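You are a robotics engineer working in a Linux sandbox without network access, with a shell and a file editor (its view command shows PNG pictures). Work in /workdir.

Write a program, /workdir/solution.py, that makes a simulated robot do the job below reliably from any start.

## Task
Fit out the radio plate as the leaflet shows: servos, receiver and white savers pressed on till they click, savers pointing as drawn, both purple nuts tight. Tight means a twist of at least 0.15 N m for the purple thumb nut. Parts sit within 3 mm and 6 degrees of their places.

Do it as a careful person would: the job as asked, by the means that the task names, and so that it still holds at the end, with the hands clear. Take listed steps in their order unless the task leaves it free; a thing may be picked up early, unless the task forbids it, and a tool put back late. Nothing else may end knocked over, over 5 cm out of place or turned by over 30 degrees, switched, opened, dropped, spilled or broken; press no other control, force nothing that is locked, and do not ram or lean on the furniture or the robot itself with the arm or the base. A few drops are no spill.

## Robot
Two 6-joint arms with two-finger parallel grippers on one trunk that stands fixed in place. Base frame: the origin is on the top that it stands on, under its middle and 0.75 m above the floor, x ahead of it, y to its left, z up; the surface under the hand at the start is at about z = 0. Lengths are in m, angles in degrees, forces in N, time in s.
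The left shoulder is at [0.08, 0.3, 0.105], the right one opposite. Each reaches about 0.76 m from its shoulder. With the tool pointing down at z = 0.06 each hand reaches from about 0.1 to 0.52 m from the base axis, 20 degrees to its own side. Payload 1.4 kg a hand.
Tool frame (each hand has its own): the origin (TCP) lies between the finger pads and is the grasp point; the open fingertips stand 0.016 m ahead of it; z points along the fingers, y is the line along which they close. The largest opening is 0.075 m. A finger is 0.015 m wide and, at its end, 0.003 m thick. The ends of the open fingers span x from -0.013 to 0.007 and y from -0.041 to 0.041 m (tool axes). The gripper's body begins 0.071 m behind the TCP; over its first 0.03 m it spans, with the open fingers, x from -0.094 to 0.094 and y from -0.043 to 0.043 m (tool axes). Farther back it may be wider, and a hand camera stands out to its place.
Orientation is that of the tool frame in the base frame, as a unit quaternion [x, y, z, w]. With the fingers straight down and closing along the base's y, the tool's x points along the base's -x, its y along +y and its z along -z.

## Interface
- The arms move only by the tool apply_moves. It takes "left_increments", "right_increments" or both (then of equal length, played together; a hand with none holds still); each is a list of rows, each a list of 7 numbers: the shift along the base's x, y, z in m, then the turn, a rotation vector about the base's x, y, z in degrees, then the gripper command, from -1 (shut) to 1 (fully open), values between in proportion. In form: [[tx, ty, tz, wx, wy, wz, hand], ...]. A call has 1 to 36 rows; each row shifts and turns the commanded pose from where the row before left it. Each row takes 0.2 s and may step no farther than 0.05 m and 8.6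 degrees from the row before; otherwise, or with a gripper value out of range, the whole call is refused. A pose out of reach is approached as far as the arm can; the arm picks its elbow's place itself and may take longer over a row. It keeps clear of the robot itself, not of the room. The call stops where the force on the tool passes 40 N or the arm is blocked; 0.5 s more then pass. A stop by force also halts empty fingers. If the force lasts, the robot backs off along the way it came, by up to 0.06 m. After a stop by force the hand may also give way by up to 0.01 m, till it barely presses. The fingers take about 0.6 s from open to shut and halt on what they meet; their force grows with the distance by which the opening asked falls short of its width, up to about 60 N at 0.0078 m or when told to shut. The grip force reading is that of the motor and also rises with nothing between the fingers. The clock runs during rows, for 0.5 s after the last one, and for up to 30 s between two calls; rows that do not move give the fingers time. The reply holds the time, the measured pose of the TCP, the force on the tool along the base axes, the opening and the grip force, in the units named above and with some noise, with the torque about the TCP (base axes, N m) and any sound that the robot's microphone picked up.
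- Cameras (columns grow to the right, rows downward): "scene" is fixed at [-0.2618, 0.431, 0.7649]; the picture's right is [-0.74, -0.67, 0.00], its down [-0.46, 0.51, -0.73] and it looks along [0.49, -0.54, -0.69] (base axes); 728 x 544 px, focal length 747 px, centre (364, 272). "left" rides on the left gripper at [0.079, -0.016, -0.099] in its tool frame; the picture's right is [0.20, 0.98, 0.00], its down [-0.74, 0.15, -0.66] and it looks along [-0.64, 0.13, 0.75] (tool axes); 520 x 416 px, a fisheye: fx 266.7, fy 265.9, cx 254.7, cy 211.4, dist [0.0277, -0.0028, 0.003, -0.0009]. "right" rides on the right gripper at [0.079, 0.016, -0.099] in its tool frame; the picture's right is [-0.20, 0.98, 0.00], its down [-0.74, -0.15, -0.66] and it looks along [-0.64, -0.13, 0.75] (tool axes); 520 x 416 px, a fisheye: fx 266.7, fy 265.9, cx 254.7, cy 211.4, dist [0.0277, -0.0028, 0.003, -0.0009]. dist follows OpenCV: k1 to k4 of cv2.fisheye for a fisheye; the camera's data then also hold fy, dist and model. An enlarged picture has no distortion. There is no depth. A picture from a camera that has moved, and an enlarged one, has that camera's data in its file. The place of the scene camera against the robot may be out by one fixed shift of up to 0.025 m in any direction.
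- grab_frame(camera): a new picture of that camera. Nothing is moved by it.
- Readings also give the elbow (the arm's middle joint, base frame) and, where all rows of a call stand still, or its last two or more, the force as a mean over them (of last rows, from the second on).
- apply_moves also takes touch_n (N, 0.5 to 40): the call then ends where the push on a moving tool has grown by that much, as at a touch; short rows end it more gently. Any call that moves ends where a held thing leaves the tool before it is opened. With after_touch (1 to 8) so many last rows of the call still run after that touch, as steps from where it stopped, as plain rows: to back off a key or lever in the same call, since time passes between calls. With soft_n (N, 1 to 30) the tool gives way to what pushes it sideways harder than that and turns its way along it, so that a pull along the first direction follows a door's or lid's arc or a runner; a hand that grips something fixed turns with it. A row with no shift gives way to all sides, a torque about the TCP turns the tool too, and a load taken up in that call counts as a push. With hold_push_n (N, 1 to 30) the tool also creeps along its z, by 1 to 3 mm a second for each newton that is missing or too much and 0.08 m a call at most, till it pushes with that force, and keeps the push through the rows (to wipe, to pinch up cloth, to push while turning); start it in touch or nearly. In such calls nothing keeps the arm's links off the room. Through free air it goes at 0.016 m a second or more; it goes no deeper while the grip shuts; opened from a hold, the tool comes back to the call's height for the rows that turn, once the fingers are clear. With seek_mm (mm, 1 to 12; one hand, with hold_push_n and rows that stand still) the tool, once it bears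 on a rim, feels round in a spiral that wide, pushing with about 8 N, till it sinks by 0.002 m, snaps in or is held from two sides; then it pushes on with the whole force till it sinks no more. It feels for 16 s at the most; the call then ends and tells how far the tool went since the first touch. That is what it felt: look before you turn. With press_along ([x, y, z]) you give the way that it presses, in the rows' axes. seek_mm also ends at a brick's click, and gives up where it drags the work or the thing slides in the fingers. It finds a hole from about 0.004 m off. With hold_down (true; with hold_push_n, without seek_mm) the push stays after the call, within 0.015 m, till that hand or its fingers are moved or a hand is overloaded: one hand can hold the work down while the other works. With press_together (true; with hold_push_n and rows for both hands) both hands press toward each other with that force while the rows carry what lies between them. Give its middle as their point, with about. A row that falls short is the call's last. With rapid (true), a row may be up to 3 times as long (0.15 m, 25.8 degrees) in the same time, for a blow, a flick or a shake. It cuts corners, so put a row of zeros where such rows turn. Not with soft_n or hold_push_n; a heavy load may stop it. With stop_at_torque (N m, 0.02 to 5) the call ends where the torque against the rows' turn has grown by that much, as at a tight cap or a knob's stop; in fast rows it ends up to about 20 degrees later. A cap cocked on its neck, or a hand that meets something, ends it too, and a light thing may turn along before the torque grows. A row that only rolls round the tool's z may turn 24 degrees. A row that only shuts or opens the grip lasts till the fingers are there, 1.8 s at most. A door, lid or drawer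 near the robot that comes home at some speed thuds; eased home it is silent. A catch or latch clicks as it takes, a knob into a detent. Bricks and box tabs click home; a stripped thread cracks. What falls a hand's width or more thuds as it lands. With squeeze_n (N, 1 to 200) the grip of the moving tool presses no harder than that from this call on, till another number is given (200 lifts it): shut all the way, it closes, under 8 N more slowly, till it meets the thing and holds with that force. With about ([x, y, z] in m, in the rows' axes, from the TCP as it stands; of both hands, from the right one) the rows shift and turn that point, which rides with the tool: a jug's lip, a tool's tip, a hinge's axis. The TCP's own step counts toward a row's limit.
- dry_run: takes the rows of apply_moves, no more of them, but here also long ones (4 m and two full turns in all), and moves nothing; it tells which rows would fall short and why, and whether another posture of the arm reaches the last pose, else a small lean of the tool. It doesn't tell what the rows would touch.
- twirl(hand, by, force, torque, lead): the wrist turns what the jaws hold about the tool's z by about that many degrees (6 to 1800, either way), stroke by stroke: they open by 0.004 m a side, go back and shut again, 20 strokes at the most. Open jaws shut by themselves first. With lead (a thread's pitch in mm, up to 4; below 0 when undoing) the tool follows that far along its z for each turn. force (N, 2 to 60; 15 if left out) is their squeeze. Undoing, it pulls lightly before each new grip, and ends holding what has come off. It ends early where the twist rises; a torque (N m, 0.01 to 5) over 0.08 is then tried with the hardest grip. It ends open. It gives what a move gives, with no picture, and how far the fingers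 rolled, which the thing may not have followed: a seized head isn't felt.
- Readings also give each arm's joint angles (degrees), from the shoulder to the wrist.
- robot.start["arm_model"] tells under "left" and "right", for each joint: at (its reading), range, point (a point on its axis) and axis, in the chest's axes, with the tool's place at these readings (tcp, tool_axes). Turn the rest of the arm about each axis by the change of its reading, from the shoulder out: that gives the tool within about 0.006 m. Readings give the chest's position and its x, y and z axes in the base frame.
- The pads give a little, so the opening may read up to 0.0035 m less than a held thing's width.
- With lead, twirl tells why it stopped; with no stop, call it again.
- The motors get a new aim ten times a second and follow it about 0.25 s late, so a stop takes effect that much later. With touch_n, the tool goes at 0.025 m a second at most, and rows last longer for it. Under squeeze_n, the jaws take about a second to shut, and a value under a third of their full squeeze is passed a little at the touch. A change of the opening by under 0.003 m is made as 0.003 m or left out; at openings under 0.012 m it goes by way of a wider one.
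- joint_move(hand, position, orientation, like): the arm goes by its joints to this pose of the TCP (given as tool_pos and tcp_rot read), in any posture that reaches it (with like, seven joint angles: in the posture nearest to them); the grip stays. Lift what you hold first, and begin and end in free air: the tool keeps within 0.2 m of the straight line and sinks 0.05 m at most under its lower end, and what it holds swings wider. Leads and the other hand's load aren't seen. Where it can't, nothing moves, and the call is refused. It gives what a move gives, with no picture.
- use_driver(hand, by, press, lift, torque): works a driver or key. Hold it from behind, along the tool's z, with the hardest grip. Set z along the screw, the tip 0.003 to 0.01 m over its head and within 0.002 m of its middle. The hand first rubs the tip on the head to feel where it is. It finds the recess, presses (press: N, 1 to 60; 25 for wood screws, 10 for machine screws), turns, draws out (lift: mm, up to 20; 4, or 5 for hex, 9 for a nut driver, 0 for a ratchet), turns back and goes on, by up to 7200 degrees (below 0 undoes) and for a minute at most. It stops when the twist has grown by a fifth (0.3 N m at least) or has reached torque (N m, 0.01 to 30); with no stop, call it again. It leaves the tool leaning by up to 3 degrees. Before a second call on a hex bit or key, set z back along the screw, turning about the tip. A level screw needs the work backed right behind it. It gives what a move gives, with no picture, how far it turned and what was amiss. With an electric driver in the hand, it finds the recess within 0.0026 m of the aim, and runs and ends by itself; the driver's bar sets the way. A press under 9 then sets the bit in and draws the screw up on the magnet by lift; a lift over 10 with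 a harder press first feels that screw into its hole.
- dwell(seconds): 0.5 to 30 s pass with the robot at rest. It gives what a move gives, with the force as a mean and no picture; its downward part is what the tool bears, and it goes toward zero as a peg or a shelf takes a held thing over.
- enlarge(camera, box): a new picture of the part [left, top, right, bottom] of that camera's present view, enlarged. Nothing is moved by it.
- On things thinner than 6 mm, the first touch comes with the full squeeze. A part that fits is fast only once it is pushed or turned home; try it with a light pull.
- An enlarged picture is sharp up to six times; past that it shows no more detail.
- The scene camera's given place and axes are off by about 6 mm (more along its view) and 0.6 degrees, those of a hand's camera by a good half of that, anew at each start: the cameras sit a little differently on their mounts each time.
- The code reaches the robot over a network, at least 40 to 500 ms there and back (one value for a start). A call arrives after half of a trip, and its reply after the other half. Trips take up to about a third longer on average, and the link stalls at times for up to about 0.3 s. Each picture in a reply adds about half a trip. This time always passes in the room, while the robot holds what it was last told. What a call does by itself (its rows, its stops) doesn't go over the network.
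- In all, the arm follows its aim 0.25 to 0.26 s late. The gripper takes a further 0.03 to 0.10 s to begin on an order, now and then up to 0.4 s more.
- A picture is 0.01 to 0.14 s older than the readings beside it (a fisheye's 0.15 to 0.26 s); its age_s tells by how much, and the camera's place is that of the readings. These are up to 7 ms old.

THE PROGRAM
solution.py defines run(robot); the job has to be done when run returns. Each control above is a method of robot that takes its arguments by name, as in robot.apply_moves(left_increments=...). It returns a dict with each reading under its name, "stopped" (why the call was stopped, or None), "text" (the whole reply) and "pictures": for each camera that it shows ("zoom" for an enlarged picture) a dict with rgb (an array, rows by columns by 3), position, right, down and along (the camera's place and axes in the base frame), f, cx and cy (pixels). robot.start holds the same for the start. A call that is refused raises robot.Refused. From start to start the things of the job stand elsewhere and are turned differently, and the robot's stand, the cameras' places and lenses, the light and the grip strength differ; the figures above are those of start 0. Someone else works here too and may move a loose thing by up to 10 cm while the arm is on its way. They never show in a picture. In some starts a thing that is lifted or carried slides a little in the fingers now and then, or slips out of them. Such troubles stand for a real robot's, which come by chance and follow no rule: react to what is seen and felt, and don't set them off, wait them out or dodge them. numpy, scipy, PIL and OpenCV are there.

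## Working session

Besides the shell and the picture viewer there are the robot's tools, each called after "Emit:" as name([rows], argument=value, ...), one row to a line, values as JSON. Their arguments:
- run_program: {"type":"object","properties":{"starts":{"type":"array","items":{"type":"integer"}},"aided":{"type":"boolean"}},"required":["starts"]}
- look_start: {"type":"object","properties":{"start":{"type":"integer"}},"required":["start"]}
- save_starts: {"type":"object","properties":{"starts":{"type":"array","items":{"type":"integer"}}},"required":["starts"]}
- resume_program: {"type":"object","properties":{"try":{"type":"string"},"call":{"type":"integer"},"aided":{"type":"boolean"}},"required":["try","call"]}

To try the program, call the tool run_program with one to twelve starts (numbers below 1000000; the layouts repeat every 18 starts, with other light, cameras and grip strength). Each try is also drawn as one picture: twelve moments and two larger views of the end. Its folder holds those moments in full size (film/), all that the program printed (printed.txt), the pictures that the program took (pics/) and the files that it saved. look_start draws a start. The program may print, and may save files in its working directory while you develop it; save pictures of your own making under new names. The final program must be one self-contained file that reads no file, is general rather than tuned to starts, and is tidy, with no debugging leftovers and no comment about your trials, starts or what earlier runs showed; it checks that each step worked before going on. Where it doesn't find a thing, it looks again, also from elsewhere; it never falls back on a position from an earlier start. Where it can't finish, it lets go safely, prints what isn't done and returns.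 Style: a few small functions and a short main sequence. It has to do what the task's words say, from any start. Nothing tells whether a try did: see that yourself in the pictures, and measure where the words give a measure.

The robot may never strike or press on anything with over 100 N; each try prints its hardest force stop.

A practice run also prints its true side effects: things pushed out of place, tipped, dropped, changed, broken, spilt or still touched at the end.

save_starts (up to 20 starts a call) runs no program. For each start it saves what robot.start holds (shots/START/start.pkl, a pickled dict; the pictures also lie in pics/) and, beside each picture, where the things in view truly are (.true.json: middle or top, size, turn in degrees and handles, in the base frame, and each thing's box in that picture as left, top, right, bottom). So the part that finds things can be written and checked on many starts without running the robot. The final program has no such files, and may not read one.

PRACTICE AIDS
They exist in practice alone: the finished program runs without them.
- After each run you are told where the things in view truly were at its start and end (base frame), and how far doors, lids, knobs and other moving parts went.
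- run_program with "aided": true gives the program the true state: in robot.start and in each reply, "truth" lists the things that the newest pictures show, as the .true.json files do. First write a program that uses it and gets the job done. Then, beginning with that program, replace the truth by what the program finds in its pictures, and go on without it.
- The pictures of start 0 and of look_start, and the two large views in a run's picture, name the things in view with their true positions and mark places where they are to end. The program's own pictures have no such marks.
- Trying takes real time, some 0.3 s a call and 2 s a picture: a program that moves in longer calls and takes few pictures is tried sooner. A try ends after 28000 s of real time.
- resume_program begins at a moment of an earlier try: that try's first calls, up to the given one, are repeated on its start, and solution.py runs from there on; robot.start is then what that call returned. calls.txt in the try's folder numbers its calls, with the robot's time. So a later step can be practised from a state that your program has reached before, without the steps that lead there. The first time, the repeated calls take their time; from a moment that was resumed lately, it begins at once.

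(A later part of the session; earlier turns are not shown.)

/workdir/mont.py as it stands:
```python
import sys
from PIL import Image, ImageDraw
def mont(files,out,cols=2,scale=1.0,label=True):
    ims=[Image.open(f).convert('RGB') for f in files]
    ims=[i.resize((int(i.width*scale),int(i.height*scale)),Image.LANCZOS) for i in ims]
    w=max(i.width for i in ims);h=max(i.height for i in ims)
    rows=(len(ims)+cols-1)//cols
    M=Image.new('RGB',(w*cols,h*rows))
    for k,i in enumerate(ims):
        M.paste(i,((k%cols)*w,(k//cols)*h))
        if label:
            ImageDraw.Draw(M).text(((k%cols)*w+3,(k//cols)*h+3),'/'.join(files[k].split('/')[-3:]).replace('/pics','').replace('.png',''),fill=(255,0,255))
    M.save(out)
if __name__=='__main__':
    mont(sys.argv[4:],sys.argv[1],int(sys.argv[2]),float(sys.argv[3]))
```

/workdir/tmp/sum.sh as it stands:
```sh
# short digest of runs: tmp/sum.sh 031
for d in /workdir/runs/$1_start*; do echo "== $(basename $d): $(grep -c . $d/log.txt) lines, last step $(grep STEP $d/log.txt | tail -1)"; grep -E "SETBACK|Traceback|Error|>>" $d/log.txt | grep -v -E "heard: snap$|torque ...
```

Emit:
run_program(starts=[54,55,56,57,58,59,60,61,62,63,64,65], aided=true)

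```text
start 54: the program ran to its end; ended at 924 s after 463 calls; force stops 0; side effects: none; picture: runs/034_start54/film.png
truly, at the start (base frame, m): radio plate middle [0.155, -0.12, 0.045], turned -65.0 degrees; orange battery pack middle [0.278, -0.219, 0.015], turned -4.0 degrees; yellow battery bar middle [0.352, -0.147, 0.004], turned -64.0 degrees; blue servo middle [0.379, 0.07, 0.01], turned -31.0 degrees; white servo saver middle [0.065, 0.061, 0.006], turned -52.0 degrees; red servo middle [0.166, 0.069, 0.01], turned 44.0 degrees; white servo saver middle [0.328, -0.083, 0.006], turned 131.0 degrees; green receiver middle [0.277, -0.029, 0.009], turned -9.0 degrees; purple thumb nut middle [0.332, -0.217, 0.008], turned -94.0 degrees; purple thumb nut middle [0.368, -0.332, 0.008], turned 101.0 degrees; intake trumpet middle [0.355, 0.271, 0.021], turned -90.0 degrees; intake trumpet middle [0.359, 0.323, 0.021], turned -90.0 degrees; brass thumb nut middle [0.42, 0.295, 0.008], turned -90.0 degrees; intake trumpet middle [0.359, 0.219, 0.021], turned -90.0 degrees; brass thumb nut middle [0.42, 0.36, 0.008], turned -90.0 degrees; intake trumpet middle [0.355, 0.375, 0.021], turned -90.0 degrees
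truly, at the end (base frame, m): radio plate middle [0.155, -0.12, 0.045], turned -65.0 degrees; orange battery pack middle [0.183, -0.18, 0.058], turned -65.0 degrees; yellow battery bar middle [0.183, -0.179, 0.076], turned -65.0 degrees; blue servo middle [0.123, -0.053, 0.038], turned -65.0 degrees; white servo saver middle [0.107, -0.06, 0.062], turned -66.0 degrees; red servo middle [0.142, -0.093, 0.038], turned -65.0 degrees; white servo saver middle [0.125, -0.1, 0.062], turned -65.0 degrees; green receiver middle [0.161, -0.132, 0.052], turned -65.0 degrees; purple thumb nut middle [0.151, -0.194, 0.092], turned 176.0 degrees; purple thumb nut middle [0.215, -0.164, 0.092], turned -98.0 degrees; intake trumpet middle [0.355, 0.271, 0.021], turned -90.0 degrees; intake trumpet middle [0.359, 0.323, 0.021], turned -90.0 degrees; brass thumb nut middle [0.42, 0.295, 0.008], turned -90.0 degrees; intake trumpet middle [0.359, 0.219, 0.021], turned -90.0 degrees; brass thumb nut middle [0.42, 0.36, 0.008], turned -90.0 degrees; intake trumpet middle [0.355, 0.375, 0.021], turned -90.0 degrees
The radio plate is fitted out.

start 55: the program ran to its end; ended at 805 s after 435 calls; force stops 0; side effects: none; picture: runs/034_start55/film.png
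truly, at the start (base frame, m): radio plate middle [0.186, 0.058, 0.045], turned -145.0 degrees; orange battery pack middle [0.305, -0.206, 0.015], turned -9.0 degrees; yellow battery bar middle [0.274, -0.328, 0.004], turned -87.0 degrees; blue servo middle [0.272, -0.114, 0.01], turned 117.0 degrees; white servo saver middle [0.215, -0.12, 0.006], turned 1.0 degrees; red servo middle [0.19, -0.215, 0.01], turned 64.0 degrees; white servo saver middle [0.335, -0.097, 0.006], turned -81.0 degrees; green receiver middle [0.367, 0.068, 0.009], turned 122.0 degrees; purple thumb nut middle [0.401, -0.142, 0.008], turned 30.0 degrees; purple thumb nut middle [0.397, -0.221, 0.008], turned 172.0 degrees; intake trumpet middle [0.355, 0.271, 0.021], turned -90.0 degrees; intake trumpet middle [0.359, 0.323, 0.021], turned -90.0 degrees; brass thumb nut middle [0.42, 0.295, 0.008], turned -90.0 degrees; intake trumpet middle [0.359, 0.219, 0.021], turned -90.0 degrees; brass thumb nut middle [0.42, 0.36, 0.008], turned -90.0 degrees; intake trumpet middle [0.355, 0.375, 0.021], turned -90.0 degrees
truly, at the end (base frame, m): radio plate middle [0.186, 0.058, 0.045], turned -145.0 degrees; orange battery pack middle [0.132, 0.019, 0.058], turned 35.0 degrees; yellow battery bar middle [0.132, 0.02, 0.076], turned 35.0 degrees; blue servo middle [0.246, 0.101, 0.038], turned -144.0 degrees; white servo saver middle [0.2, 0.09, 0.062], turned -144.0 degrees; red servo middle [0.21, 0.075, 0.038], turned -144.0 degrees; white servo saver middle [0.236, 0.116, 0.062], turned -145.0 degrees; green receiver middle [0.175, 0.05, 0.052], turned -145.0 degrees; purple thumb nut middle [0.153, -0.009, 0.092], turned 55.0 degrees; purple thumb nut middle [0.112, 0.048, 0.092],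 turned 147.0 degrees; cylinder head middle [0.274, 0.3, 0.017], turned -90.0 degrees; intake trumpet middle [0.355, 0.271, 0.021], turned -90.0 degrees; intake trumpet middle [0.359, 0.323, 0.021], turned -90.0 degrees; intake trumpet middle [0.359, 0.219, 0.021], turned -90.0 degrees; intake trumpet middle [0.355, 0.375, 0.021], turned -90.0 degrees; brass thumb nut middle [0.42, 0.295, 0.008], turned -90.0 degrees
The radio plate is fitted out.

start 56: the program ran to its end; ended at 69 s after 32 calls; force stops 0; side effects: none; picture: runs/034_start56/film.png
truly, at the start (base frame, m): radio plate middle [0.182, -0.162, 0.045], turned -76.0 degrees; orange battery pack middle [0.378, -0.229, 0.015], turned -73.0 degrees; yellow battery bar middle [0.241, -0.343, 0.004], turned -85.0 degrees; blue servo middle [0.311, -0.136, 0.01], turned -110.0 degrees; white servo saver middle [0.385, -0.089, 0.006], turned -155.0 degrees; red servo middle [0.211, 0.065, 0.01], turned -171.0 degrees; white servo saver middle [0.079, 0.107, 0.006], turned -26.0 degrees; green receiver middle [0.384, -0.156, 0.009], turned 124.0 degrees; purple thumb nut middle [0.37, -0.017, 0.008], turned 63.0 degrees; purple thumb nut middle [0.358, -0.295, 0.008], turned -151.0 degrees; brass thumb nut middle [0.37, 0.31, 0.008], turned -90.0 degrees; brass thumb nut middle [0.37, 0.245, 0.008], turned -90.0 degrees; intake trumpet middle [0.309, 0.273, 0.021], turned -90.0 degrees; intake trumpet middle [0.305, 0.325, 0.021], turned -90.0 degrees; intake trumpet middle [0.305, 0.221, 0.021], turned -90.0 degrees; intake trumpet middle [0.309, 0.169, 0.021], turned -90.0 degrees
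truly, at the end (base frame, m): radio plate middle [0.182, -0.162, 0.045], turned -76.0 degrees; orange battery pack middle [0.378, -0.229, 0.015], turned -73.0 degrees; yellow battery bar middle [0.241, -0.343, 0.004], turned -85.0 degrees; blue servo middle [0.311, -0.136, 0.01], turned -110.0 degrees; white servo saver middle [0.385, -0.089, 0.006], turned -155.0 degrees; red servo middle [0.211, 0.065, 0.01], turned -171.0 degrees; white servo saver middle [0.079, 0.107, 0.006], turned -26.0 degrees; green receiver middle [0.384, -0.156, 0.009], turned 124.0 degrees; purple thumb nut middle [0.37, -0.017, 0.008], turned 63.0 degrees; purple thumb nut middle [0.358, -0.295, 0.008], turned -151.0 degrees; brass thumb nut middle [0.37, 0.31, 0.008], turned -90.0 degrees; brass thumb nut middle [0.37, 0.245, 0.008], turned -90.0 degrees; intake trumpet middle [0.309, 0.273, 0.021], turned -90.0 degrees; intake trumpet middle [0.305, 0.325, 0.021], turned -90.0 degrees; intake trumpet middle [0.305, 0.221, 0.021], turned -90.0 degrees; intake trumpet middle [0.309, 0.169, 0.021], turned -90.0 degrees
Not done (the plate is not to be seen): finding the plate and the parts, the steering servo, the speed servo, the receiver, the battery, the battery bar, the first nut, the second nut, tightening the nuts, the steering saver, the speed saver.

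start 57: the program ran to its end; ended at 1319 s after 835 calls; force stops 0; side effects: none; picture: runs/034_start57/film.png
truly, at the start (base frame, m): radio plate middle [0.255, -0.189, 0.045], turned -111.0 degrees; orange battery pack middle [0.307, 0.003, 0.015], turned -93.0 degrees; yellow battery bar middle [0.285, -0.35, 0.004], turned -63.0 degrees; blue servo middle [0.417, -0.019, 0.01], turned 112.0 degrees; white servo saver middle [0.408, -0.158, 0.006], turned -132.0 degrees; red servo middle [0.111, 0.03, 0.01], turned -134.0 degrees; white servo saver middle [0.428, 0.047, 0.006], turned 0.0 degrees; green receiver middle [0.482, -0.001, 0.009], turned -126.0 degrees; purple thumb nut middle [0.425, -0.296, 0.008], turned 162.0 degrees; purple thumb nut middle [0.209, -0.366, 0.008], turned 155.0 degrees; intake trumpet middle [0.409, 0.273, 0.021], turned -90.0 degrees; intake trumpet middle [0.405, 0.325, 0.021], turned -90.0 degrees; intake trumpet middle [0.405, 0.221, 0.021], turned -90.0 degrees; brass thumb nut middle [0.47, 0.31, 0.008], turned -90.0 degrees; cylinder head middle [0.324, 0.25, 0.017], turned -90.0 degrees; brass thumb nut middle [0.47, 0.245, 0.008], turned -90.0 degrees
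truly, at the end (base frame, m): radio plate middle [0.255, -0.189, 0.045], turned -111.0 degrees; orange battery pack middle [0.23, -0.251, 0.058], turned -111.0 degrees; yellow battery bar middle [0.23, -0.251, 0.076], turned -111.0 degrees; blue servo middle [0.282, -0.121, 0.038], turned -112.0 degrees; white servo saver middle [0.265, -0.114, 0.062], turned -113.0 degrees; red servo middle [0.265, -0.162, 0.038], turned -111.0 degrees; white servo saver middle [0.248, -0.155, 0.062], turned -112.0 degrees; green receiver middle [0.249, -0.202, 0.052], turned -112.0 degrees; purple thumb nut middle [0.263, -0.264, 0.092], turned 79.0 degrees; purple thumb nut middle [0.198, -0.238, 0.092], turned 59.0 degrees; cylinder head middle [0.324, 0.25, 0.017], turned -90.0 degrees; intake trumpet middle [0.409, 0.273, 0.021], turned -90.0 degrees; intake trumpet middle [0.405, 0.221, 0.021], turned -90.0 degrees; intake trumpet middle [0.409, 0.169, 0.021], turned -90.0 degrees; brass thumb nut middle [0.47, 0.31, 0.008], turned -90.0 degrees; brass thumb nut middle [0.47, 0.245, 0.008], turned -90.0 degrees
The radio plate is fitted out.

start 58: the program ran to its end; ended at 879 s after 468 calls; force stops 0; side effects: none; picture: runs/034_start58/film.png
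truly, at the start (base frame, m): radio plate middle [0.209, -0.138, 0.045], turned 1.0 degrees; orange battery pack middle [0.409, -0.134, 0.015], turned 153.0 degrees; yellow battery bar middle [0.224, -0.33, 0.004], turned -97.0 degrees; blue servo middle [0.11, -0.006, 0.01], turned -34.0 degrees; white servo saver middle [0.444, 0.062, 0.006], turned 45.0 degrees; red servo middle [0.556, 0.098, 0.01], turned 126.0 degrees; white servo saver middle [0.342, -0.001, 0.006], turned 134.0 degrees; green receiver middle [0.351, -0.261, 0.009], turned -67.0 degrees; purple thumb nut middle [0.466, -0.113, 0.008], turned -86.0 degrees; purple thumb nut middle [0.368, -0.195, 0.008], turned 74.0 degrees; intake trumpet middle [0.409, 0.273, 0.021], turned -90.0 degrees; intake trumpet middle [0.405, 0.325, 0.021], turned -90.0 degrees; intake trumpet middle [0.405, 0.221, 0.021], turned -90.0 degrees; brass thumb nut middle [0.47, 0.31, 0.008], turned -90.0 degrees; cylinder head middle [0.324, 0.25, 0.017], turned -90.0 degrees; brass thumb nut middle [0.47, 0.245, 0.008], turned -90.0 degrees
truly, at the end (base frame, m): radio plate middle [0.209, -0.138, 0.045], turned 1.0 degrees; orange battery pack middle [0.275, -0.138, 0.058], turned -179.0 degrees; yellow battery bar middle [0.275, -0.137, 0.076], turned 1.0 degrees; blue servo middle [0.135, -0.139, 0.038], turned 1.0 degrees; white servo saver middle [0.135, -0.158, 0.062], turned 2.0 degrees; red servo middle [0.179, -0.139, 0.038], turned 0.0 degrees; white servo saver middle [0.179, -0.157, 0.062], turned 1.0 degrees; green receiver middle [0.223, -0.138, 0.052], turned 1.0 degrees; purple thumb nut middle [0.275, -0.172, 0.092], turned 70.0 degrees; purple thumb nut middle [0.274, -0.102, 0.092], turned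 64.0 degrees; cylinder head middle [0.324, 0.25, 0.017], turned -90.0 degrees; intake trumpet middle [0.405, 0.221, 0.021], turned -90.0 degrees; intake trumpet middle [0.409, 0.169, 0.021], turned -90.0 degrees; brass thumb nut middle [0.47, 0.31, 0.008], turned -90.0 degrees; brass thumb nut middle [0.47, 0.245, 0.008], turned -90.0 degrees; radio plate leaflet middle [0.61, -0.191, 0.133], turned -92.0 degrees
The radio plate is fitted out.

start 59: the program ran to its end; ended at 275 s after 103 calls; force stops 0; side effects: none; picture: runs/034_start59/film.png
truly, at the start (base frame, m): radio plate middle [0.36, -0.178, 0.045], turned -7.0 degrees; orange battery pack middle [0.259, 0.005, 0.015], turned 75.0 degrees; yellow battery bar middle [0.269, -0.325, 0.004], turned -80.0 degrees; blue servo middle [0.155, -0.254, 0.01], turned 55.0 degrees; white servo saver middle [0.508, 0.143, 0.006], turned -149.0 degrees; red servo middle [0.164, 0.027, 0.01], turned -117.0 degrees; white servo saver middle [0.269, 0.067, 0.006], turned -15.0 degrees; green receiver middle [0.412, 0.06, 0.009], turned 144.0 degrees; purple thumb nut middle [0.357, -0.321, 0.008], turned 139.0 degrees; purple thumb nut middle [0.381, -0.079, 0.008], turned -14.0 degrees; intake trumpet middle [0.355, 0.271, 0.021], turned -90.0 degrees; intake trumpet middle [0.359, 0.323, 0.021], turned -90.0 degrees; brass thumb nut middle [0.42, 0.295, 0.008], turned -90.0 degrees; intake trumpet middle [0.359, 0.219, 0.021], turned -90.0 degrees; brass thumb nut middle [0.42, 0.36, 0.008], turned -90.0 degrees; intake trumpet middle [0.355, 0.375, 0.021], turned -90.0 degrees
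truly, at the end (base frame, m): radio plate middle [0.36, -0.178, 0.045], turned -7.0 degrees; orange battery pack middle [0.259, 0.005, 0.015], turned 75.0 degrees; yellow battery bar middle [0.269, -0.325, 0.004], turned -80.0 degrees; blue servo middle [0.155, -0.254, 0.01], turned 55.0 degrees; white servo saver middle [0.508, 0.143, 0.006], turned -149.0 degrees; red servo middle [0.164, 0.027, 0.01], turned -117.0 degrees; white servo saver middle [0.269, 0.067, 0.006], turned -15.0 degrees; green receiver middle [0.412, 0.06, 0.009], turned 144.0 degrees; purple thumb nut middle [0.357, -0.321, 0.008], turned 139.0 degrees; purple thumb nut middle [0.381, -0.079, 0.008], turned -14.0 degrees; intake trumpet middle [0.355, 0.271, 0.021], turned -90.0 degrees; intake trumpet middle [0.359, 0.323, 0.021], turned -90.0 degrees; brass thumb nut middle [0.42, 0.295, 0.008], turned -90.0 degrees; intake trumpet middle [0.359, 0.219, 0.021], turned -90.0 degrees; brass thumb nut middle [0.42, 0.36, 0.008], turned -90.0 degrees; intake trumpet middle [0.355, 0.375, 0.021], turned -90.0 degrees
Not done (a move was cut short): the steering servo, the speed servo, the receiver, the battery, the battery bar, the first nut, the second nut, tightening the nuts, the steering saver, the speed saver.

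start 60: the program ran to its end; ended at 1322 s after 777 calls; force stops 0; side effects: none; picture: runs/034_start60/film.png
truly, at the start (base frame, m): radio plate middle [0.227, -0.108, 0.045], turned -96.0 degrees; orange battery pack middle [0.421, -0.133, 0.015], turned 96.0 degrees; yellow battery bar middle [0.396, -0.286, 0.004], turned -129.0 degrees; blue servo middle [0.096, 0.069, 0.01], turned 58.0 degrees; white servo saver middle [0.299, 0.053, 0.006], turned 53.0 degrees; red servo middle [0.207, 0.074, 0.01], turned 45.0 degrees; white servo saver middle [0.366, 0.126, 0.006], turned -132.0 degrees; green receiver middle [0.155, 0.212, 0.009], turned -147.0 degrees; purple thumb nut middle [0.456, 0.092, 0.008], turned 74.0 degrees; purple thumb nut middle [0.41, 0.034, 0.008], turned 87.0 degrees; intake trumpet middle [0.355, 0.271, 0.021], turned -90.0 degrees; brass thumb nut middle [0.42, 0.295, 0.008], turned -90.0 degrees; intake trumpet middle [0.359, 0.323, 0.021], turned -90.0 degrees; brass thumb nut middle [0.42, 0.36, 0.008], turned -90.0 degrees; intake trumpet middle [0.359, 0.219, 0.021], turned -90.0 degrees; intake trumpet middle [0.355, 0.375, 0.021], turned -90.0 degrees
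truly, at the end (base frame, m): radio plate middle [0.228, -0.108, 0.045], turned -96.0 degrees; orange battery pack middle [0.22, -0.173, 0.058], turned 84.0 degrees; yellow battery bar middle [0.221, -0.174, 0.076], turned -96.0 degrees; blue servo middle [0.236, -0.034, 0.038], turned -97.0 degrees; white servo saver middle [0.213, -0.076, 0.062], turned -96.0 degrees; red servo middle [0.231, -0.078, 0.038], turned -97.0 degrees; white servo saver middle [0.218, -0.032, 0.062], turned -97.0 degrees; green receiver middle [0.226, -0.122, 0.052], turned -96.0 degrees; purple thumb nut middle [0.255, -0.177, 0.092], turned -14.0 degrees; purple thumb nut middle [0.185, -0.17, 0.092], turned 79.0 degrees; cylinder head middle [0.274, 0.3, 0.017], turned -90.0 degrees; intake trumpet middle [0.359, 0.323, 0.021], turned -90.0 degrees; intake trumpet middle [0.359, 0.219, 0.021], turned -90.0 degrees; intake trumpet middle [0.355, 0.375, 0.021], turned -90.0 degrees; brass thumb nut middle [0.42, 0.36, 0.008], turned -90.0 degrees; engine crankcase middle [0.295, 0.52, 0.07], turned -90.0 degrees
The radio plate is fitted out.

start 61: the program ran to its end; ended at 1127 s after 568 calls; force stops 0; side effects: none; picture: runs/034_start61/film.png
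truly, at the start (base frame, m): radio plate middle [0.25, -0.103, 0.045], turned -140.0 degrees; orange battery pack middle [0.373, -0.255, 0.015], turned -46.0 degrees; yellow battery bar middle [0.201, -0.351, 0.004], turned -103.0 degrees; blue servo middle [0.453, -0.249, 0.01], turned 63.0 degrees; white servo saver middle [0.39, -0.089, 0.006], turned -15.0 degrees; red servo middle [0.37, 0.071, 0.01], turned -157.0 degrees; white servo saver middle [0.305, 0.069, 0.006], turned -76.0 degrees; green receiver middle [0.464, -0.072, 0.009], turned 169.0 degrees; purple thumb nut middle [0.232, -0.284, 0.008], turned -56.0 degrees; purple thumb nut middle [0.432, 0.002, 0.008], turned -25.0 degrees; intake trumpet middle [0.409, 0.273, 0.021], turned -90.0 degrees; intake trumpet middle [0.405, 0.325, 0.021], turned -90.0 degrees; intake trumpet middle [0.405, 0.221, 0.021], turned -90.0 degrees; brass thumb nut middle [0.47, 0.31, 0.008], turned -90.0 degrees; cylinder head middle [0.324, 0.25, 0.017], turned -90.0 degrees; brass thumb nut middle [0.47, 0.245, 0.008], turned -90.0 degrees
truly, at the end (base frame, m): radio plate middle [0.25, -0.103, 0.045], turned -140.0 degrees; orange battery pack middle [0.2, -0.145, 0.058], turned 40.0 degrees; yellow battery bar middle [0.2, -0.145, 0.076], turned -140.0 degrees; blue servo middle [0.307, -0.055, 0.038], turned -140.0 degrees; white servo saver middle [0.261, -0.069, 0.062], turned -140.0 degrees; red servo middle [0.273, -0.083, 0.038], turned -139.0 degrees; white servo saver middle [0.295, -0.041, 0.062], turned -142.0 degrees; green receiver middle [0.239, -0.112, 0.052], turned -140.0 degrees; purple thumb nut middle [0.177, -0.119, 0.092], turned -6.0 degrees; purple thumb nut middle [0.222, -0.172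, 0.092], turned 116.0 degrees; cylinder head middle [0.324, 0.25, 0.017], turned -90.0 degrees; intake trumpet middle [0.409, 0.273, 0.021], turned -90.0 degrees; intake trumpet middle [0.405, 0.221, 0.021], turned -90.0 degrees; intake trumpet middle [0.409, 0.169, 0.021], turned -90.0 degrees; brass thumb nut middle [0.47, 0.31, 0.008], turned -90.0 degrees; brass thumb nut middle [0.47, 0.245, 0.008], turned -90.0 degrees
The radio plate is fitted out.

start 62: the program ran to its end; ended at 1176 s after 670 calls; force stops 0; side effects: none; picture: runs/034_start62/film.png
truly, at the start (base frame, m): radio plate middle [0.348, -0.185, 0.045], turned 82.0 degrees; orange battery pack middle [0.164, -0.349, 0.015], turned -145.0 degrees; yellow battery bar middle [0.188, -0.531, 0.004], turned -100.0 degrees; blue servo middle [0.336, -0.376, 0.01], turned 18.0 degrees; white servo saver middle [0.428, -0.325, 0.006], turned 67.0 degrees; red servo middle [0.461, -0.187, 0.01], turned 59.0 degrees; white servo saver middle [0.245, -0.164, 0.006], turned 92.0 degrees; green receiver middle [0.458, -0.572, 0.009], turned 74.0 degrees; purple thumb nut middle [0.364, -0.588, 0.008], turned -172.0 degrees; purple thumb nut middle [0.481, -0.409, 0.008], turned -31.0 degrees; camshaft middle [0.45, 0.27, 0.019], turned -90.0 degrees; engine crankcase middle [0.347, 0.272, 0.07], turned -90.0 degrees; crankshaft middle [0.487, 0.269, 0.025], turned -90.0 degrees; wooden shaft rest middle [0.47, 0.27, 0.015], turned -90.0 degrees; intake trumpet middle [0.405, 0.125, 0.021], turned -90.0 degrees; cam cover middle [0.47, 0.48, 0.012], turned -90.0 degrees
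truly, at the end (base frame, m): radio plate middle [0.348, -0.185, 0.045], turned 82.0 degrees; orange battery pack middle [0.357, -0.119, 0.058], turned -98.0 degrees; yellow battery bar middle [0.357, -0.12, 0.076], turned 82.0 degrees; blue servo middle [0.337, -0.258, 0.038], turned 82.0 degrees; white servo saver middle [0.355, -0.261, 0.062], turned 82.0 degrees; red servo middle [0.343, -0.215, 0.038], turned 82.0 degrees; white servo saver middle [0.362, -0.217, 0.062], turned 83.0 degrees; green receiver middle [0.35, -0.171, 0.052], turned 82.0 degrees; purple thumb nut middle [0.392, -0.125, 0.092], turned 88.0 degrees; purple thumb nut middle [0.322, -0.115, 0.092], turned -39.0 degrees; camshaft middle [0.45, 0.27, 0.019], turned -90.0 degrees; engine crankcase middle [0.347, 0.272, 0.07], turned -90.0 degrees; crankshaft middle [0.487, 0.269, 0.025], turned -90.0 degrees; wooden shaft rest middle [0.47, 0.27, 0.015], turned -90.0 degrees; intake trumpet middle [0.405, 0.125, 0.021], turned -90.0 degrees; cam cover middle [0.47, 0.48, 0.012], turned -90.0 degrees
The radio plate is fitted out.

start 63: the program ran to its end; ended at 783 s after 468 calls; force stops 0; side effects: none; picture: runs/034_start63/film.png
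truly, at the start (base frame, m): radio plate middle [0.321, -0.248, 0.045], turned 177.0 degrees; orange battery pack middle [0.468, -0.401, 0.015], turned -6.0 degrees; yellow battery bar middle [0.364, -0.362, 0.004], turned -114.0 degrees; blue servo middle [0.092, -0.091, 0.01], turned -25.0 degrees; white servo saver middle [0.498, -0.144, 0.006], turned -166.0 degrees; red servo middle [0.504, 0.067, 0.01], turned 0.0 degrees; white servo saver middle [0.414, -0.041, 0.006], turned 81.0 degrees; green receiver middle [0.427, -0.127, 0.009], turned -101.0 degrees; purple thumb nut middle [0.503, -0.274, 0.008], turned -144.0 degrees; purple thumb nut middle [0.397, -0.473, 0.008], turned 168.0 degrees; intake trumpet middle [0.405, 0.225, 0.021], turned -90.0 degrees; camshaft middle [0.45, 0.37, 0.019], turned -90.0 degrees; engine crankcase middle [0.345, 0.37, 0.07], turned -90.0 degrees; crankshaft middle [0.487, 0.369, 0.025], turned -90.0 degrees; brass thumb nut middle [0.47, 0.21, 0.008], turned -90.0 degrees; intake trumpet middle [0.409, 0.173, 0.021], turned -90.0 degrees
truly, at the end (base frame, m): radio plate middle [0.321, -0.248, 0.045], turned 177.0 degrees; orange battery pack middle [0.255, -0.244, 0.058], turned 177.0 degrees; yellow battery bar middle [0.255, -0.245, 0.076], turned -3.0 degrees; blue servo middle [0.394, -0.252, 0.038], turned 176.0 degrees; white servo saver middle [0.352, -0.231, 0.062], turned 177.0 degrees; red servo middle [0.351, -0.25, 0.038], turned 177.0 degrees; white servo saver middle [0.396, -0.234, 0.062], turned 176.0 degrees; green receiver middle [0.307, -0.247, 0.052], turned 177.0 degrees; purple thumb nut middle [0.253, -0.279, 0.092], turned -155.0 degrees; purple thumb nut middle [0.257, -0.209, 0.092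], turned 63.0 degrees; engine crankcase middle [0.345, 0.37, 0.07], turned -90.0 degrees; intake trumpet middle [0.405, 0.225, 0.021], turned -90.0 degrees; camshaft middle [0.45, 0.37, 0.019], turned -90.0 degrees; intake trumpet middle [0.409, 0.173, 0.021], turned -90.0 degrees; cylinder head middle [0.324, 0.15, 0.017], turned -90.0 degrees; crankshaft middle [0.487, 0.369, 0.025], turned -90.0 degrees
The radio plate is fitted out.

start 64: the program ran to its end; ended at 4888 s after 2206 calls; force stops 0; side effects: none; picture: runs/034_start64/film.png
truly, at the start (base frame, m): radio plate middle [0.204, -0.16, 0.045], turned 8.0 degrees; orange battery pack middle [0.186, -0.293, 0.015], turned 47.0 degrees; yellow battery bar middle [0.288, -0.328, 0.004], turned -81.0 degrees; blue servo middle [0.266, 0.081, 0.01], turned -37.0 degrees; white servo saver middle [0.45, -0.173, 0.006], turned -172.0 degrees; red servo middle [0.37, 0.096, 0.01], turned -111.0 degrees; white servo saver middle [0.337, -0.124, 0.006], turned 10.0 degrees; green receiver middle [0.291, -0.045, 0.009], turned 0.0 degrees; purple thumb nut middle [0.397, -0.19, 0.008], turned -174.0 degrees; purple thumb nut middle [0.342, -0.248, 0.008], turned -151.0 degrees; intake trumpet middle [0.409, 0.273, 0.021], turned -90.0 degrees; intake trumpet middle [0.405, 0.325, 0.021], turned -90.0 degrees; intake trumpet middle [0.405, 0.221, 0.021], turned -90.0 degrees; brass thumb nut middle [0.47, 0.31, 0.008], turned -90.0 degrees; cylinder head middle [0.324, 0.25, 0.017], turned -90.0 degrees; brass thumb nut middle [0.47, 0.245, 0.008], turned -90.0 degrees
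truly, at the end (base frame, m): radio plate middle [0.205, -0.161, 0.045], turned 9.0 degrees; orange battery pack middle [0.271, -0.151, 0.058], turned -171.0 degrees; yellow battery bar middle [0.27, -0.151, 0.076], turned 9.0 degrees; blue servo middle [0.132, -0.173, 0.038], turned 9.0 degrees; white servo saver middle [0.135, -0.191, 0.062], turned 10.0 degrees; red servo middle [0.176, -0.166, 0.038], turned 9.0 degrees; white servo saver middle [0.179, -0.184, 0.062], turned 9.0 degrees; green receiver middle [0.219, -0.159, 0.052], turned 9.0 degrees; purple thumb nut middle [0.265, -0.116, 0.092], turned 115.0 degrees; purple thumb nut middle [0.276, -0.185, 0.092], turned 137.0 degrees; cylinder head middle [0.324, 0.25, 0.017], turned -90.0 degrees; intake trumpet middle [0.405, 0.325, 0.021], turned -90.0 degrees; intake trumpet middle [0.409, 0.273, 0.021], turned -90.0 degrees; intake trumpet middle [0.405, 0.221, 0.021], turned -90.0 degrees; intake trumpet middle [0.409, 0.169, 0.021], turned -90.0 degrees; brass thumb nut middle [0.47, 0.31, 0.008], turned -90.0 degrees
The radio plate is fitted out.

start 65: the program ran to its end; ended at 617 s after 286 calls; force stops 0; side effects: none; picture: runs/034_start65/film.png
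truly, at the start (base frame, m): radio plate middle [0.254, -0.073, 0.045], turned -94.0 degrees; orange battery pack middle [0.352, -0.278, 0.015], turned 15.0 degrees; yellow battery bar middle [0.181, -0.223, 0.004], turned -60.0 degrees; blue servo middle [0.225, 0.177, 0.01], turned -145.0 degrees; white servo saver middle [0.163, -0.021, 0.006], turned 148.0 degrees; red servo middle [0.382, -0.015, 0.01], turned 115.0 degrees; white servo saver middle [0.397, 0.045, 0.006], turned -74.0 degrees; green receiver middle [0.463, 0.214, 0.009], turned -150.0 degrees; purple thumb nut middle [0.285, -0.225, 0.008], turned 158.0 degrees; purple thumb nut middle [0.405, -0.089, 0.008], turned 50.0 degrees; intake trumpet middle [0.355, 0.271, 0.021], turned -90.0 degrees; intake trumpet middle [0.359, 0.323, 0.021], turned -90.0 degrees; brass thumb nut middle [0.42, 0.295, 0.008], turned -90.0 degrees; intake trumpet middle [0.359, 0.219, 0.021], turned -90.0 degrees; brass thumb nut middle [0.42, 0.36, 0.008], turned -90.0 degrees; intake trumpet middle [0.355, 0.375, 0.021], turned -90.0 degrees
truly, at the end (base frame, m): radio plate middle [0.254, -0.073, 0.045], turned -94.0 degrees; orange battery pack middle [0.249, -0.139, 0.058], turned -94.0 degrees; yellow battery bar middle [0.181, -0.223, 0.004], turned -60.0 degrees; blue servo middle [0.26, 0.001, 0.038], turned -95.0 degrees; white servo saver middle [0.163, -0.021, 0.006], turned 148.0 degrees; red servo middle [0.257, -0.043, 0.038], turned -94.0 degrees; white servo saver middle [0.397, 0.045, 0.006], turned -74.0 degrees; green receiver middle [0.253, -0.087, 0.052], turned -94.0 degrees; purple thumb nut middle [0.285, -0.225, 0.008], turned 158.0 degrees; purple thumb nut middle [0.405, -0.089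, 0.008], turned 50.0 degrees; intake trumpet middle [0.359, 0.323, 0.021], turned -90.0 degrees; intake trumpet middle [0.355, 0.271, 0.021], turned -90.0 degrees; cylinder head middle [0.274, 0.3, 0.017], turned -90.0 degrees; intake trumpet middle [0.355, 0.375, 0.021], turned -90.0 degrees; intake trumpet middle [0.359, 0.219, 0.021], turned -90.0 degrees; brass thumb nut middle [0.42, 0.295, 0.008], turned -90.0 degrees
Not done (it found no way there; nothing moved): the battery bar, the first nut, the second nut, tightening the nuts, the steering saver, the speed saver.
```

```bash
cd /workdir; bash tmp/sum.sh 034 200 14
```

```text
== 034_start54: 281 lines, last step [438] STEP 11 t 871.6
[124]   >>  stopped in row 9 (right hand): the held thing left the tool
[125] SETBACK a move was cut short
[195] SETBACK it does not lie as it did
[304] SETBACK the plate is not where it was
[330] SETBACK the plate is not where it was
== 034_start55: 272 lines, last step [403] STEP 11 t 748.1
== 034_start56: 17 lines, last step [0] STEP 1 t 0.0
[2] SETBACK the plate is not to be seen
[6] SETBACK the plate is not to be seen
[10] SETBACK the plate is not to be seen
[14] SETBACK the plate is not to be seen
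[18] SETBACK the plate is not to be seen
[22] SETBACK the plate is not to be seen
[26] SETBACK the plate is not to be seen
[30] SETBACK the plate is not to be seen
== 034_start57: 583 lines, last step [792] STEP 11 t 1248.0
[146] SETBACK it does not lie as it did
[208]   >> joint_move heard: pop
[255] SETBACK the plate is not where it was
[298] SETBACK the plate is not where it was
[485] SETBACK the plate is not where it was
[536] SETBACK the plate is not where it was
== 034_start58: 283 lines, last step [437] STEP 11 t 818.5
== 034_start59: 72 lines, last step [47] STEP 2 t 76.2
[49]   >>  right hand out of reach, approached as far as the arm can: row 30 (row 30: the arm would meet the robot's body; short by 0.015 m and 2.0 degrees)
[50] SETBACK a move was cut short
[56]   >>  right hand out of reach, approached as far as the arm can: row 29 (row 29: the arm would meet the robot's body; short by 0.014 m and 3.0 degrees)
[57] SETBACK a move was cut short
[63]   >>  right hand out of reach, approached as far as the arm can: row 29 (row 29: the arm would meet the robot's body; short by 0.013 m and 3.0 degrees)
[64] SETBACK a move was cut short
[70]   >>  right hand out of reach, approached as far as the arm can: row 29 (row 29: the arm would meet the robot's body; short by 0.013 m and 3.0 degrees)
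[71] SETBACK a move was cut short
[77]   >>  right hand out of reach, approached as far as the arm can: row 29 (row 29: the arm would meet the robot's body; short by 0.014 m and 3.0 degrees)
[78] SETBACK a move was cut short
[84]   >>  right hand out of reach, approached as far as the arm can: row 29 (row 29: the arm would meet the robot's body; short by 0.014 m and 3.0 degrees)
[85] SETBACK a move was cut short
[91]   >>  right hand out of reach, approached as far as the arm can: row 29 (row 29: the arm would meet the robot's body; short by 0.011 m and 2.0 degrees)
[92] SETBACK a move was cut short
== 034_start60: 492 lines, last step [543] STEP 11 t 930.2
[105] SETBACK it does not lie as it did
[734] SETBACK it does not go in
== 034_start61: 351 lines, last step [540] STEP 11 t 1075.1
[109] SETBACK it does not lie as it did
[132] SETBACK it does not lie as it did
[150] SETBACK it does not lie as it did
[208] SETBACK it does not go home
[306] SETBACK it does not go home
== 034_start62: 415 lines, last step [552] STEP 11 t 982.8
[53] SETBACK it does not lie as it did
[169] SETBACK it does not go home
[326] SETBACK it does not go home
[458] SETBACK out of reach
== 034_start63: 327 lines, last step [433] STEP 11 t 723.3
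== 034_start64: 1233 lines, last step [2154] STEP 11 t 4789.6
[121] SETBACK something is in the way
[763]   >>  right hand out of reach, approached as far as the arm can: row 1 (row 1: the arm would meet the robot's body; short by 0.003 m and 0.0 degrees)
[770]   >>  right hand out of reach, approached as far as the arm can: row 4 (row 4: the arm would meet the robot's body; short by 0.0 m and 0.0 degrees)
[772]   >>  right hand out of reach, approached as far as the arm can: row 3 (row 3: the arm would meet the robot's body; short by 0.0 m and 0.0 degrees)
[774]   >>  right hand out of reach, approached as far as the arm can: row 3 (row 3: the arm would meet the robot's body; short by 0.0 m and 0.0 degrees)
[775] SETBACK it does not go home
[945] SETBACK it does not go home
[1119] SETBACK it does not go home
[1527] SETBACK it does not go home
[1761] SETBACK it does not go home
[2098] SETBACK it does not go home
== 034_start65: 174 lines, last step [265] STEP 6 t 568.5
[121] SETBACK it does not lie as it did
[148] SETBACK something is in the way
[267]   >>  right hand out of reach, approached as far as the arm can: row 19 (row 19: the arm would meet the robot's body; short by 0.009 m and 1.0 degrees)
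[268] SETBACK a move was cut short
[274]   >>  right hand out of reach, approached as far as the arm can: row 18 (row 18: the arm would meet the robot's body; short by 0.006 m and 1.0 degrees)
[275] SETBACK a move was cut short
[281]   >>  right hand out of reach, approached as far as the arm can: row 18 (row 18: the arm would meet the robot's body; short by 0.008 m and 1.0 degrees)
```

```bash
cd /workdir; cat runs/034_start56/log.txt; ls runs/034_start56 runs/034_start56/ov runs/034_start56/pics | head -40; grep -h find_plate runs/034_*/log.txt | head -40
```

```text
[0] STEP 1 t 0.0
[2] find_plate score 0.53/486 FAILED 10.8s
[2] SETBACK the plate is not to be seen
[6] find_plate score 0.52/486 FAILED 8.7s
[6] SETBACK the plate is not to be seen
[10] find_plate score 0.53/486 FAILED 18.3s
[10] SETBACK the plate is not to be seen
[14] find_plate score 0.53/486 FAILED 13.5s
[14] SETBACK the plate is not to be seen
[18] find_plate score 0.53/486 FAILED 20.8s
[18] SETBACK the plate is not to be seen
[22] find_plate score 0.52/486 FAILED 16.4s
[22] SETBACK the plate is not to be seen
[26] find_plate score 0.53/486 FAILED 20.0s
[26] SETBACK the plate is not to be seen
[30] find_plate score 0.53/486 FAILED 20.1s
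[30] SETBACK the plate is not to be seen
runs/034_start56:
calls.txt
film
film.png
log.pkl
log.txt
ov
pics
printed.txt
solution.py

runs/034_start56/ov:
0002_find_plate.jpg
0006_find_plate.jpg
0010_find_plate.jpg
0014_find_plate.jpg
0018_find_plate.jpg
0022_find_plate.jpg
0026_find_plate.jpg
0030_find_plate.jpg

runs/034_start56/pics:
000_left.json
000_left.png
000_right.json
000_right.png
000_scene.json
000_scene.png
001_scene.json
001_scene.png
002_zoom.json
002_zoom.png
006_scene.json
006_scene.png
007_zoom.json
007_zoom.png
011_scene.json
011_scene.png
012_zoom.json
012_zoom.png
[2] find_plate score 0.82/593 [ 155.  -112.1  -64.8] 11.1s
[309] find_plate score 0.75/440 [ 156.7 -118.1  -65.1] 14.5s
[336] find_plate score 0.75/440 [ 156.7 -118.1  -65.1] 17.3s
[2] find_plate score 0.73/496 [ 179.5   50.2 -144.6] 19.3s
[2] find_plate score 0.53/486 FAILED 10.8s
[6] find_plate score 0.52/486 FAILED 8.7s
[10] find_plate score 0.53/486 FAILED 18.3s
[14] find_plate score 0.53/486 FAILED 13.5s
[18] find_plate score 0.53/486 FAILED 20.8s
[22] find_plate score 0.52/486 FAILED 16.4s
[26] find_plate score 0.53/486 FAILED 20.0s
[30] find_plate score 0.53/486 FAILED 20.1s
[2] find_plate score 0.75/489 [ 254.2 -181.4 -111.3] 10.1s
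[260] find_plate score 0.75/469 [ 255.5 -190.6 -111.4] 11.5s
[303] find_plate score 0.75/469 [ 255.5 -190.6 -111.4] 11.1s
[490] find_plate score 0.65/314 [ 255.5 -190.8 -111.4] 12.2s
[541] find_plate score 0.65/314 [ 255.4 -190.6 -111.4] 11.5s
[2] find_plate score 0.80/496 [ 201.3 -143.6    1.3] 16.5s
[2] find_plate score 0.72/486 [ 353.4 -173.7   -6.8] 11.4s
[2] find_plate score 0.70/489 [ 246.2 -105.3  -95.9] 18.6s
[2] find_plate score 0.78/517 [ 246.9  -88.9 -140.1] 20.8s
[2] find_plate score 0.75/494 [ 335.8 -199.1   82.5] 15.1s
[2] find_plate score 0.73/479 [ 329.7 -248.8  177. ] 22.7s
[2] find_plate score 0.73/491 [ 207.3 -141.9    8.8] 23.0s
[2] find_plate score 0.74/521 [269.  -56.9 -94.2] 23.0s
```

```bash
cd /workdir; python3 mont.py tmp/m.png 3 1 runs/034_start56/ov/0002_find_plate.jpg runs/034_start56/pics/001_scene.png runs/034_start56/pics/002_zoom.png; ls -la tmp/m.png
```

```text
-rw-r--r-- 1 agent agent 1858535 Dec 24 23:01 tmp/m.png
```

View /workdir/tmp/m.png

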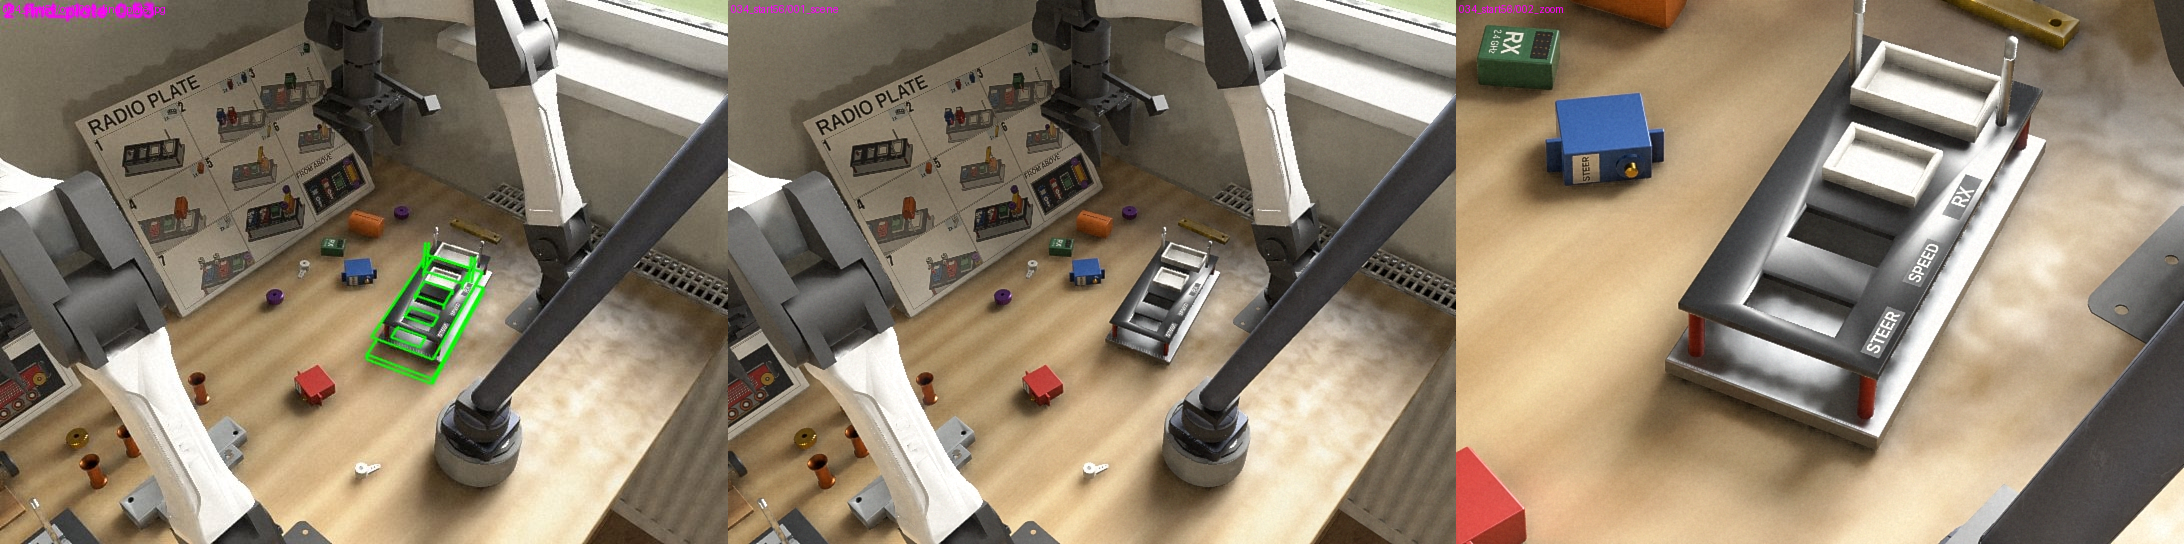

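```bash
cd /workdir; sed -n '/STEP 2/,/\[57\]/p' runs/034_start59/log.txt | cut -c1-220; grep -B2 -A12 "STEP 6" runs/034_start65/log.txt | cut -c1-220; tail -5 runs/034_start65/log.txt | cut -c1-250; cat tmp/geo.py; cat harness.py
```

```text
[47] STEP 2 t 76.2
[48] PLAN blue servo right -12 0.0 [ 150.5 -103.5   10. ]
[49]   >> apply_moves right hand out of reach, approached as far as the arm can: row 30 (row 30: the arm would meet the robot's body; short by 0.015 m and 2.0 degrees)
[50] SETBACK a move was cut short
[55] PLAN blue servo right -12 0.0 [ 150.5 -103.5   10. ]
[56]   >> apply_moves right hand out of reach, approached as far as the arm can: row 29 (row 29: the arm would meet the robot's body; short by 0.014 m and 3.0 degrees)
[57] SETBACK a move was cut short
[263] OFF orange b [ 0.2 -0.1  0.4 -1.4  0.6 -0.2] F [0.1, -0.7, 2.6]
[265] CHECKPOINT 5
[265] STEP 6 t 568.5
[266] PLAN yellow bar right 0 0.0 None
[267]   >> apply_moves right hand out of reach, approached as far as the arm can: row 19 (row 19: the arm would meet the robot's body; short by 0.009 m and 1.0 degrees)
[268] SETBACK a move was cut short
[273] PLAN yellow bar right 0 0.0 None
[274]   >> apply_moves right hand out of reach, approached as far as the arm can: row 18 (row 18: the arm would meet the robot's body; short by 0.006 m and 1.0 degrees)
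[275] SETBACK a move was cut short
[280] PLAN yellow bar right 0 0.0 None
[281]   >> apply_moves right hand out of reach, approached as far as the arm can: row 18 (row 18: the arm would meet the robot's body; short by 0.008 m and 1.0 degrees)
[273] PLAN yellow bar right 0 0.0 None
[274]   >> apply_moves right hand out of reach, approached as far as the arm can: row 18 (row 18: the arm would meet the robot's body; short by 0.006 m and 1.0 degrees)
[275] SETBACK a move was cut short
[280] PLAN yellow bar right 0 0.0 None
[281]   >> apply_moves right hand out of reach, approached as far as the arm can: row 18 (row 18: the arm would meet the robot's body; short by 0.008 m and 1.0 degrees)
from sol import *; from harness import load; import sys,pickle
np.set_printoptions(precision=1,suppress=True,linewidth=220)
run=sys.argv[1]; b=pickle.load(open('runs/%s/ck_1.pkl'%run,'rb')); side=sys.argv[4] if len(sys.argv)>4 else 'right'
arm=[a for a in b.arms if a.side==side][0]
for n,name,k,r in load('runs/'+run):
    if int(sys.argv[2])<=n<=int(sys.argv[3]) and side+'_tool_pos' in r:
        q=joints_for(arm.given_foot,arm.pose_in(r))+arm.offsets; T,P,A=linkage(arm.foot,q)
        H=put(T,HAND_BODY)
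        print(n,name[:5],'q',q/DEG,'tcp',T[:3,3]/MM,'elbow',P[2]/MM,'j4',P[3]/MM,'j5',P[4]/MM,'cam',(T@arm.mount)[:3,3]/MM,'low',H[H[:,2].argmin()]/MM,'F',r[side+'_contact_force'])
import pickle,os,time,numpy as np
class Log:
    """Proxy that records every call (without the pixels) in log.pkl."""
    def __init__(s,robot):
        s._r=robot; s.start=robot.start; s.Refused=robot.Refused; s.n=0; s.f=open('log.pkl','wb'); s._w('start',{},robot.start)
    def _w(s,name,k,r):
        r=dict(r); r['pictures']={c:{a:b for a,b in p.items() if a!='rgb'} for c,p in r.get('pictures',{}).items()}
        pickle.dump((s.n,name,k,r),s.f); s.f.flush()
    def note(s,tag,**k):
        pickle.dump((s.n,'note:'+tag,k,{}),s.f); s.f.flush()
    def __getattr__(s,name):
        def call(**k):
            r=getattr(s._r,name)(**k); s.n+=1; s._w(name,k,r); return r
        return call
def load(d):
    out=[]
    with open(d+'/log.pkl','rb') as f:
        while True:
            try: out.append(pickle.load(f))
            except EOFError: return out
def pics(d):
    """call number -> picture dict with rgb, for calls that took a picture"""
    from PIL import Image
    import glob
    files=sorted(f for f in glob.glob(d+'/pics/*.png') if not os.path.basename(f).startswith('000_'))
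    L=[e for e in load(d) if e[1] in('enlarge','grab_frame')]
    out={}
    for e,f in zip(L,files):
        p=dict(next(iter(e[3]['pictures'].values()))); p['file']=f; p['camera']=e[2]['camera']; out[e[0]]=p
    return out
def rgb(p):
    from PIL import Image
    p=dict(p); p['rgb']=np.array(Image.open(p['file']).convert('RGB')); return p
```

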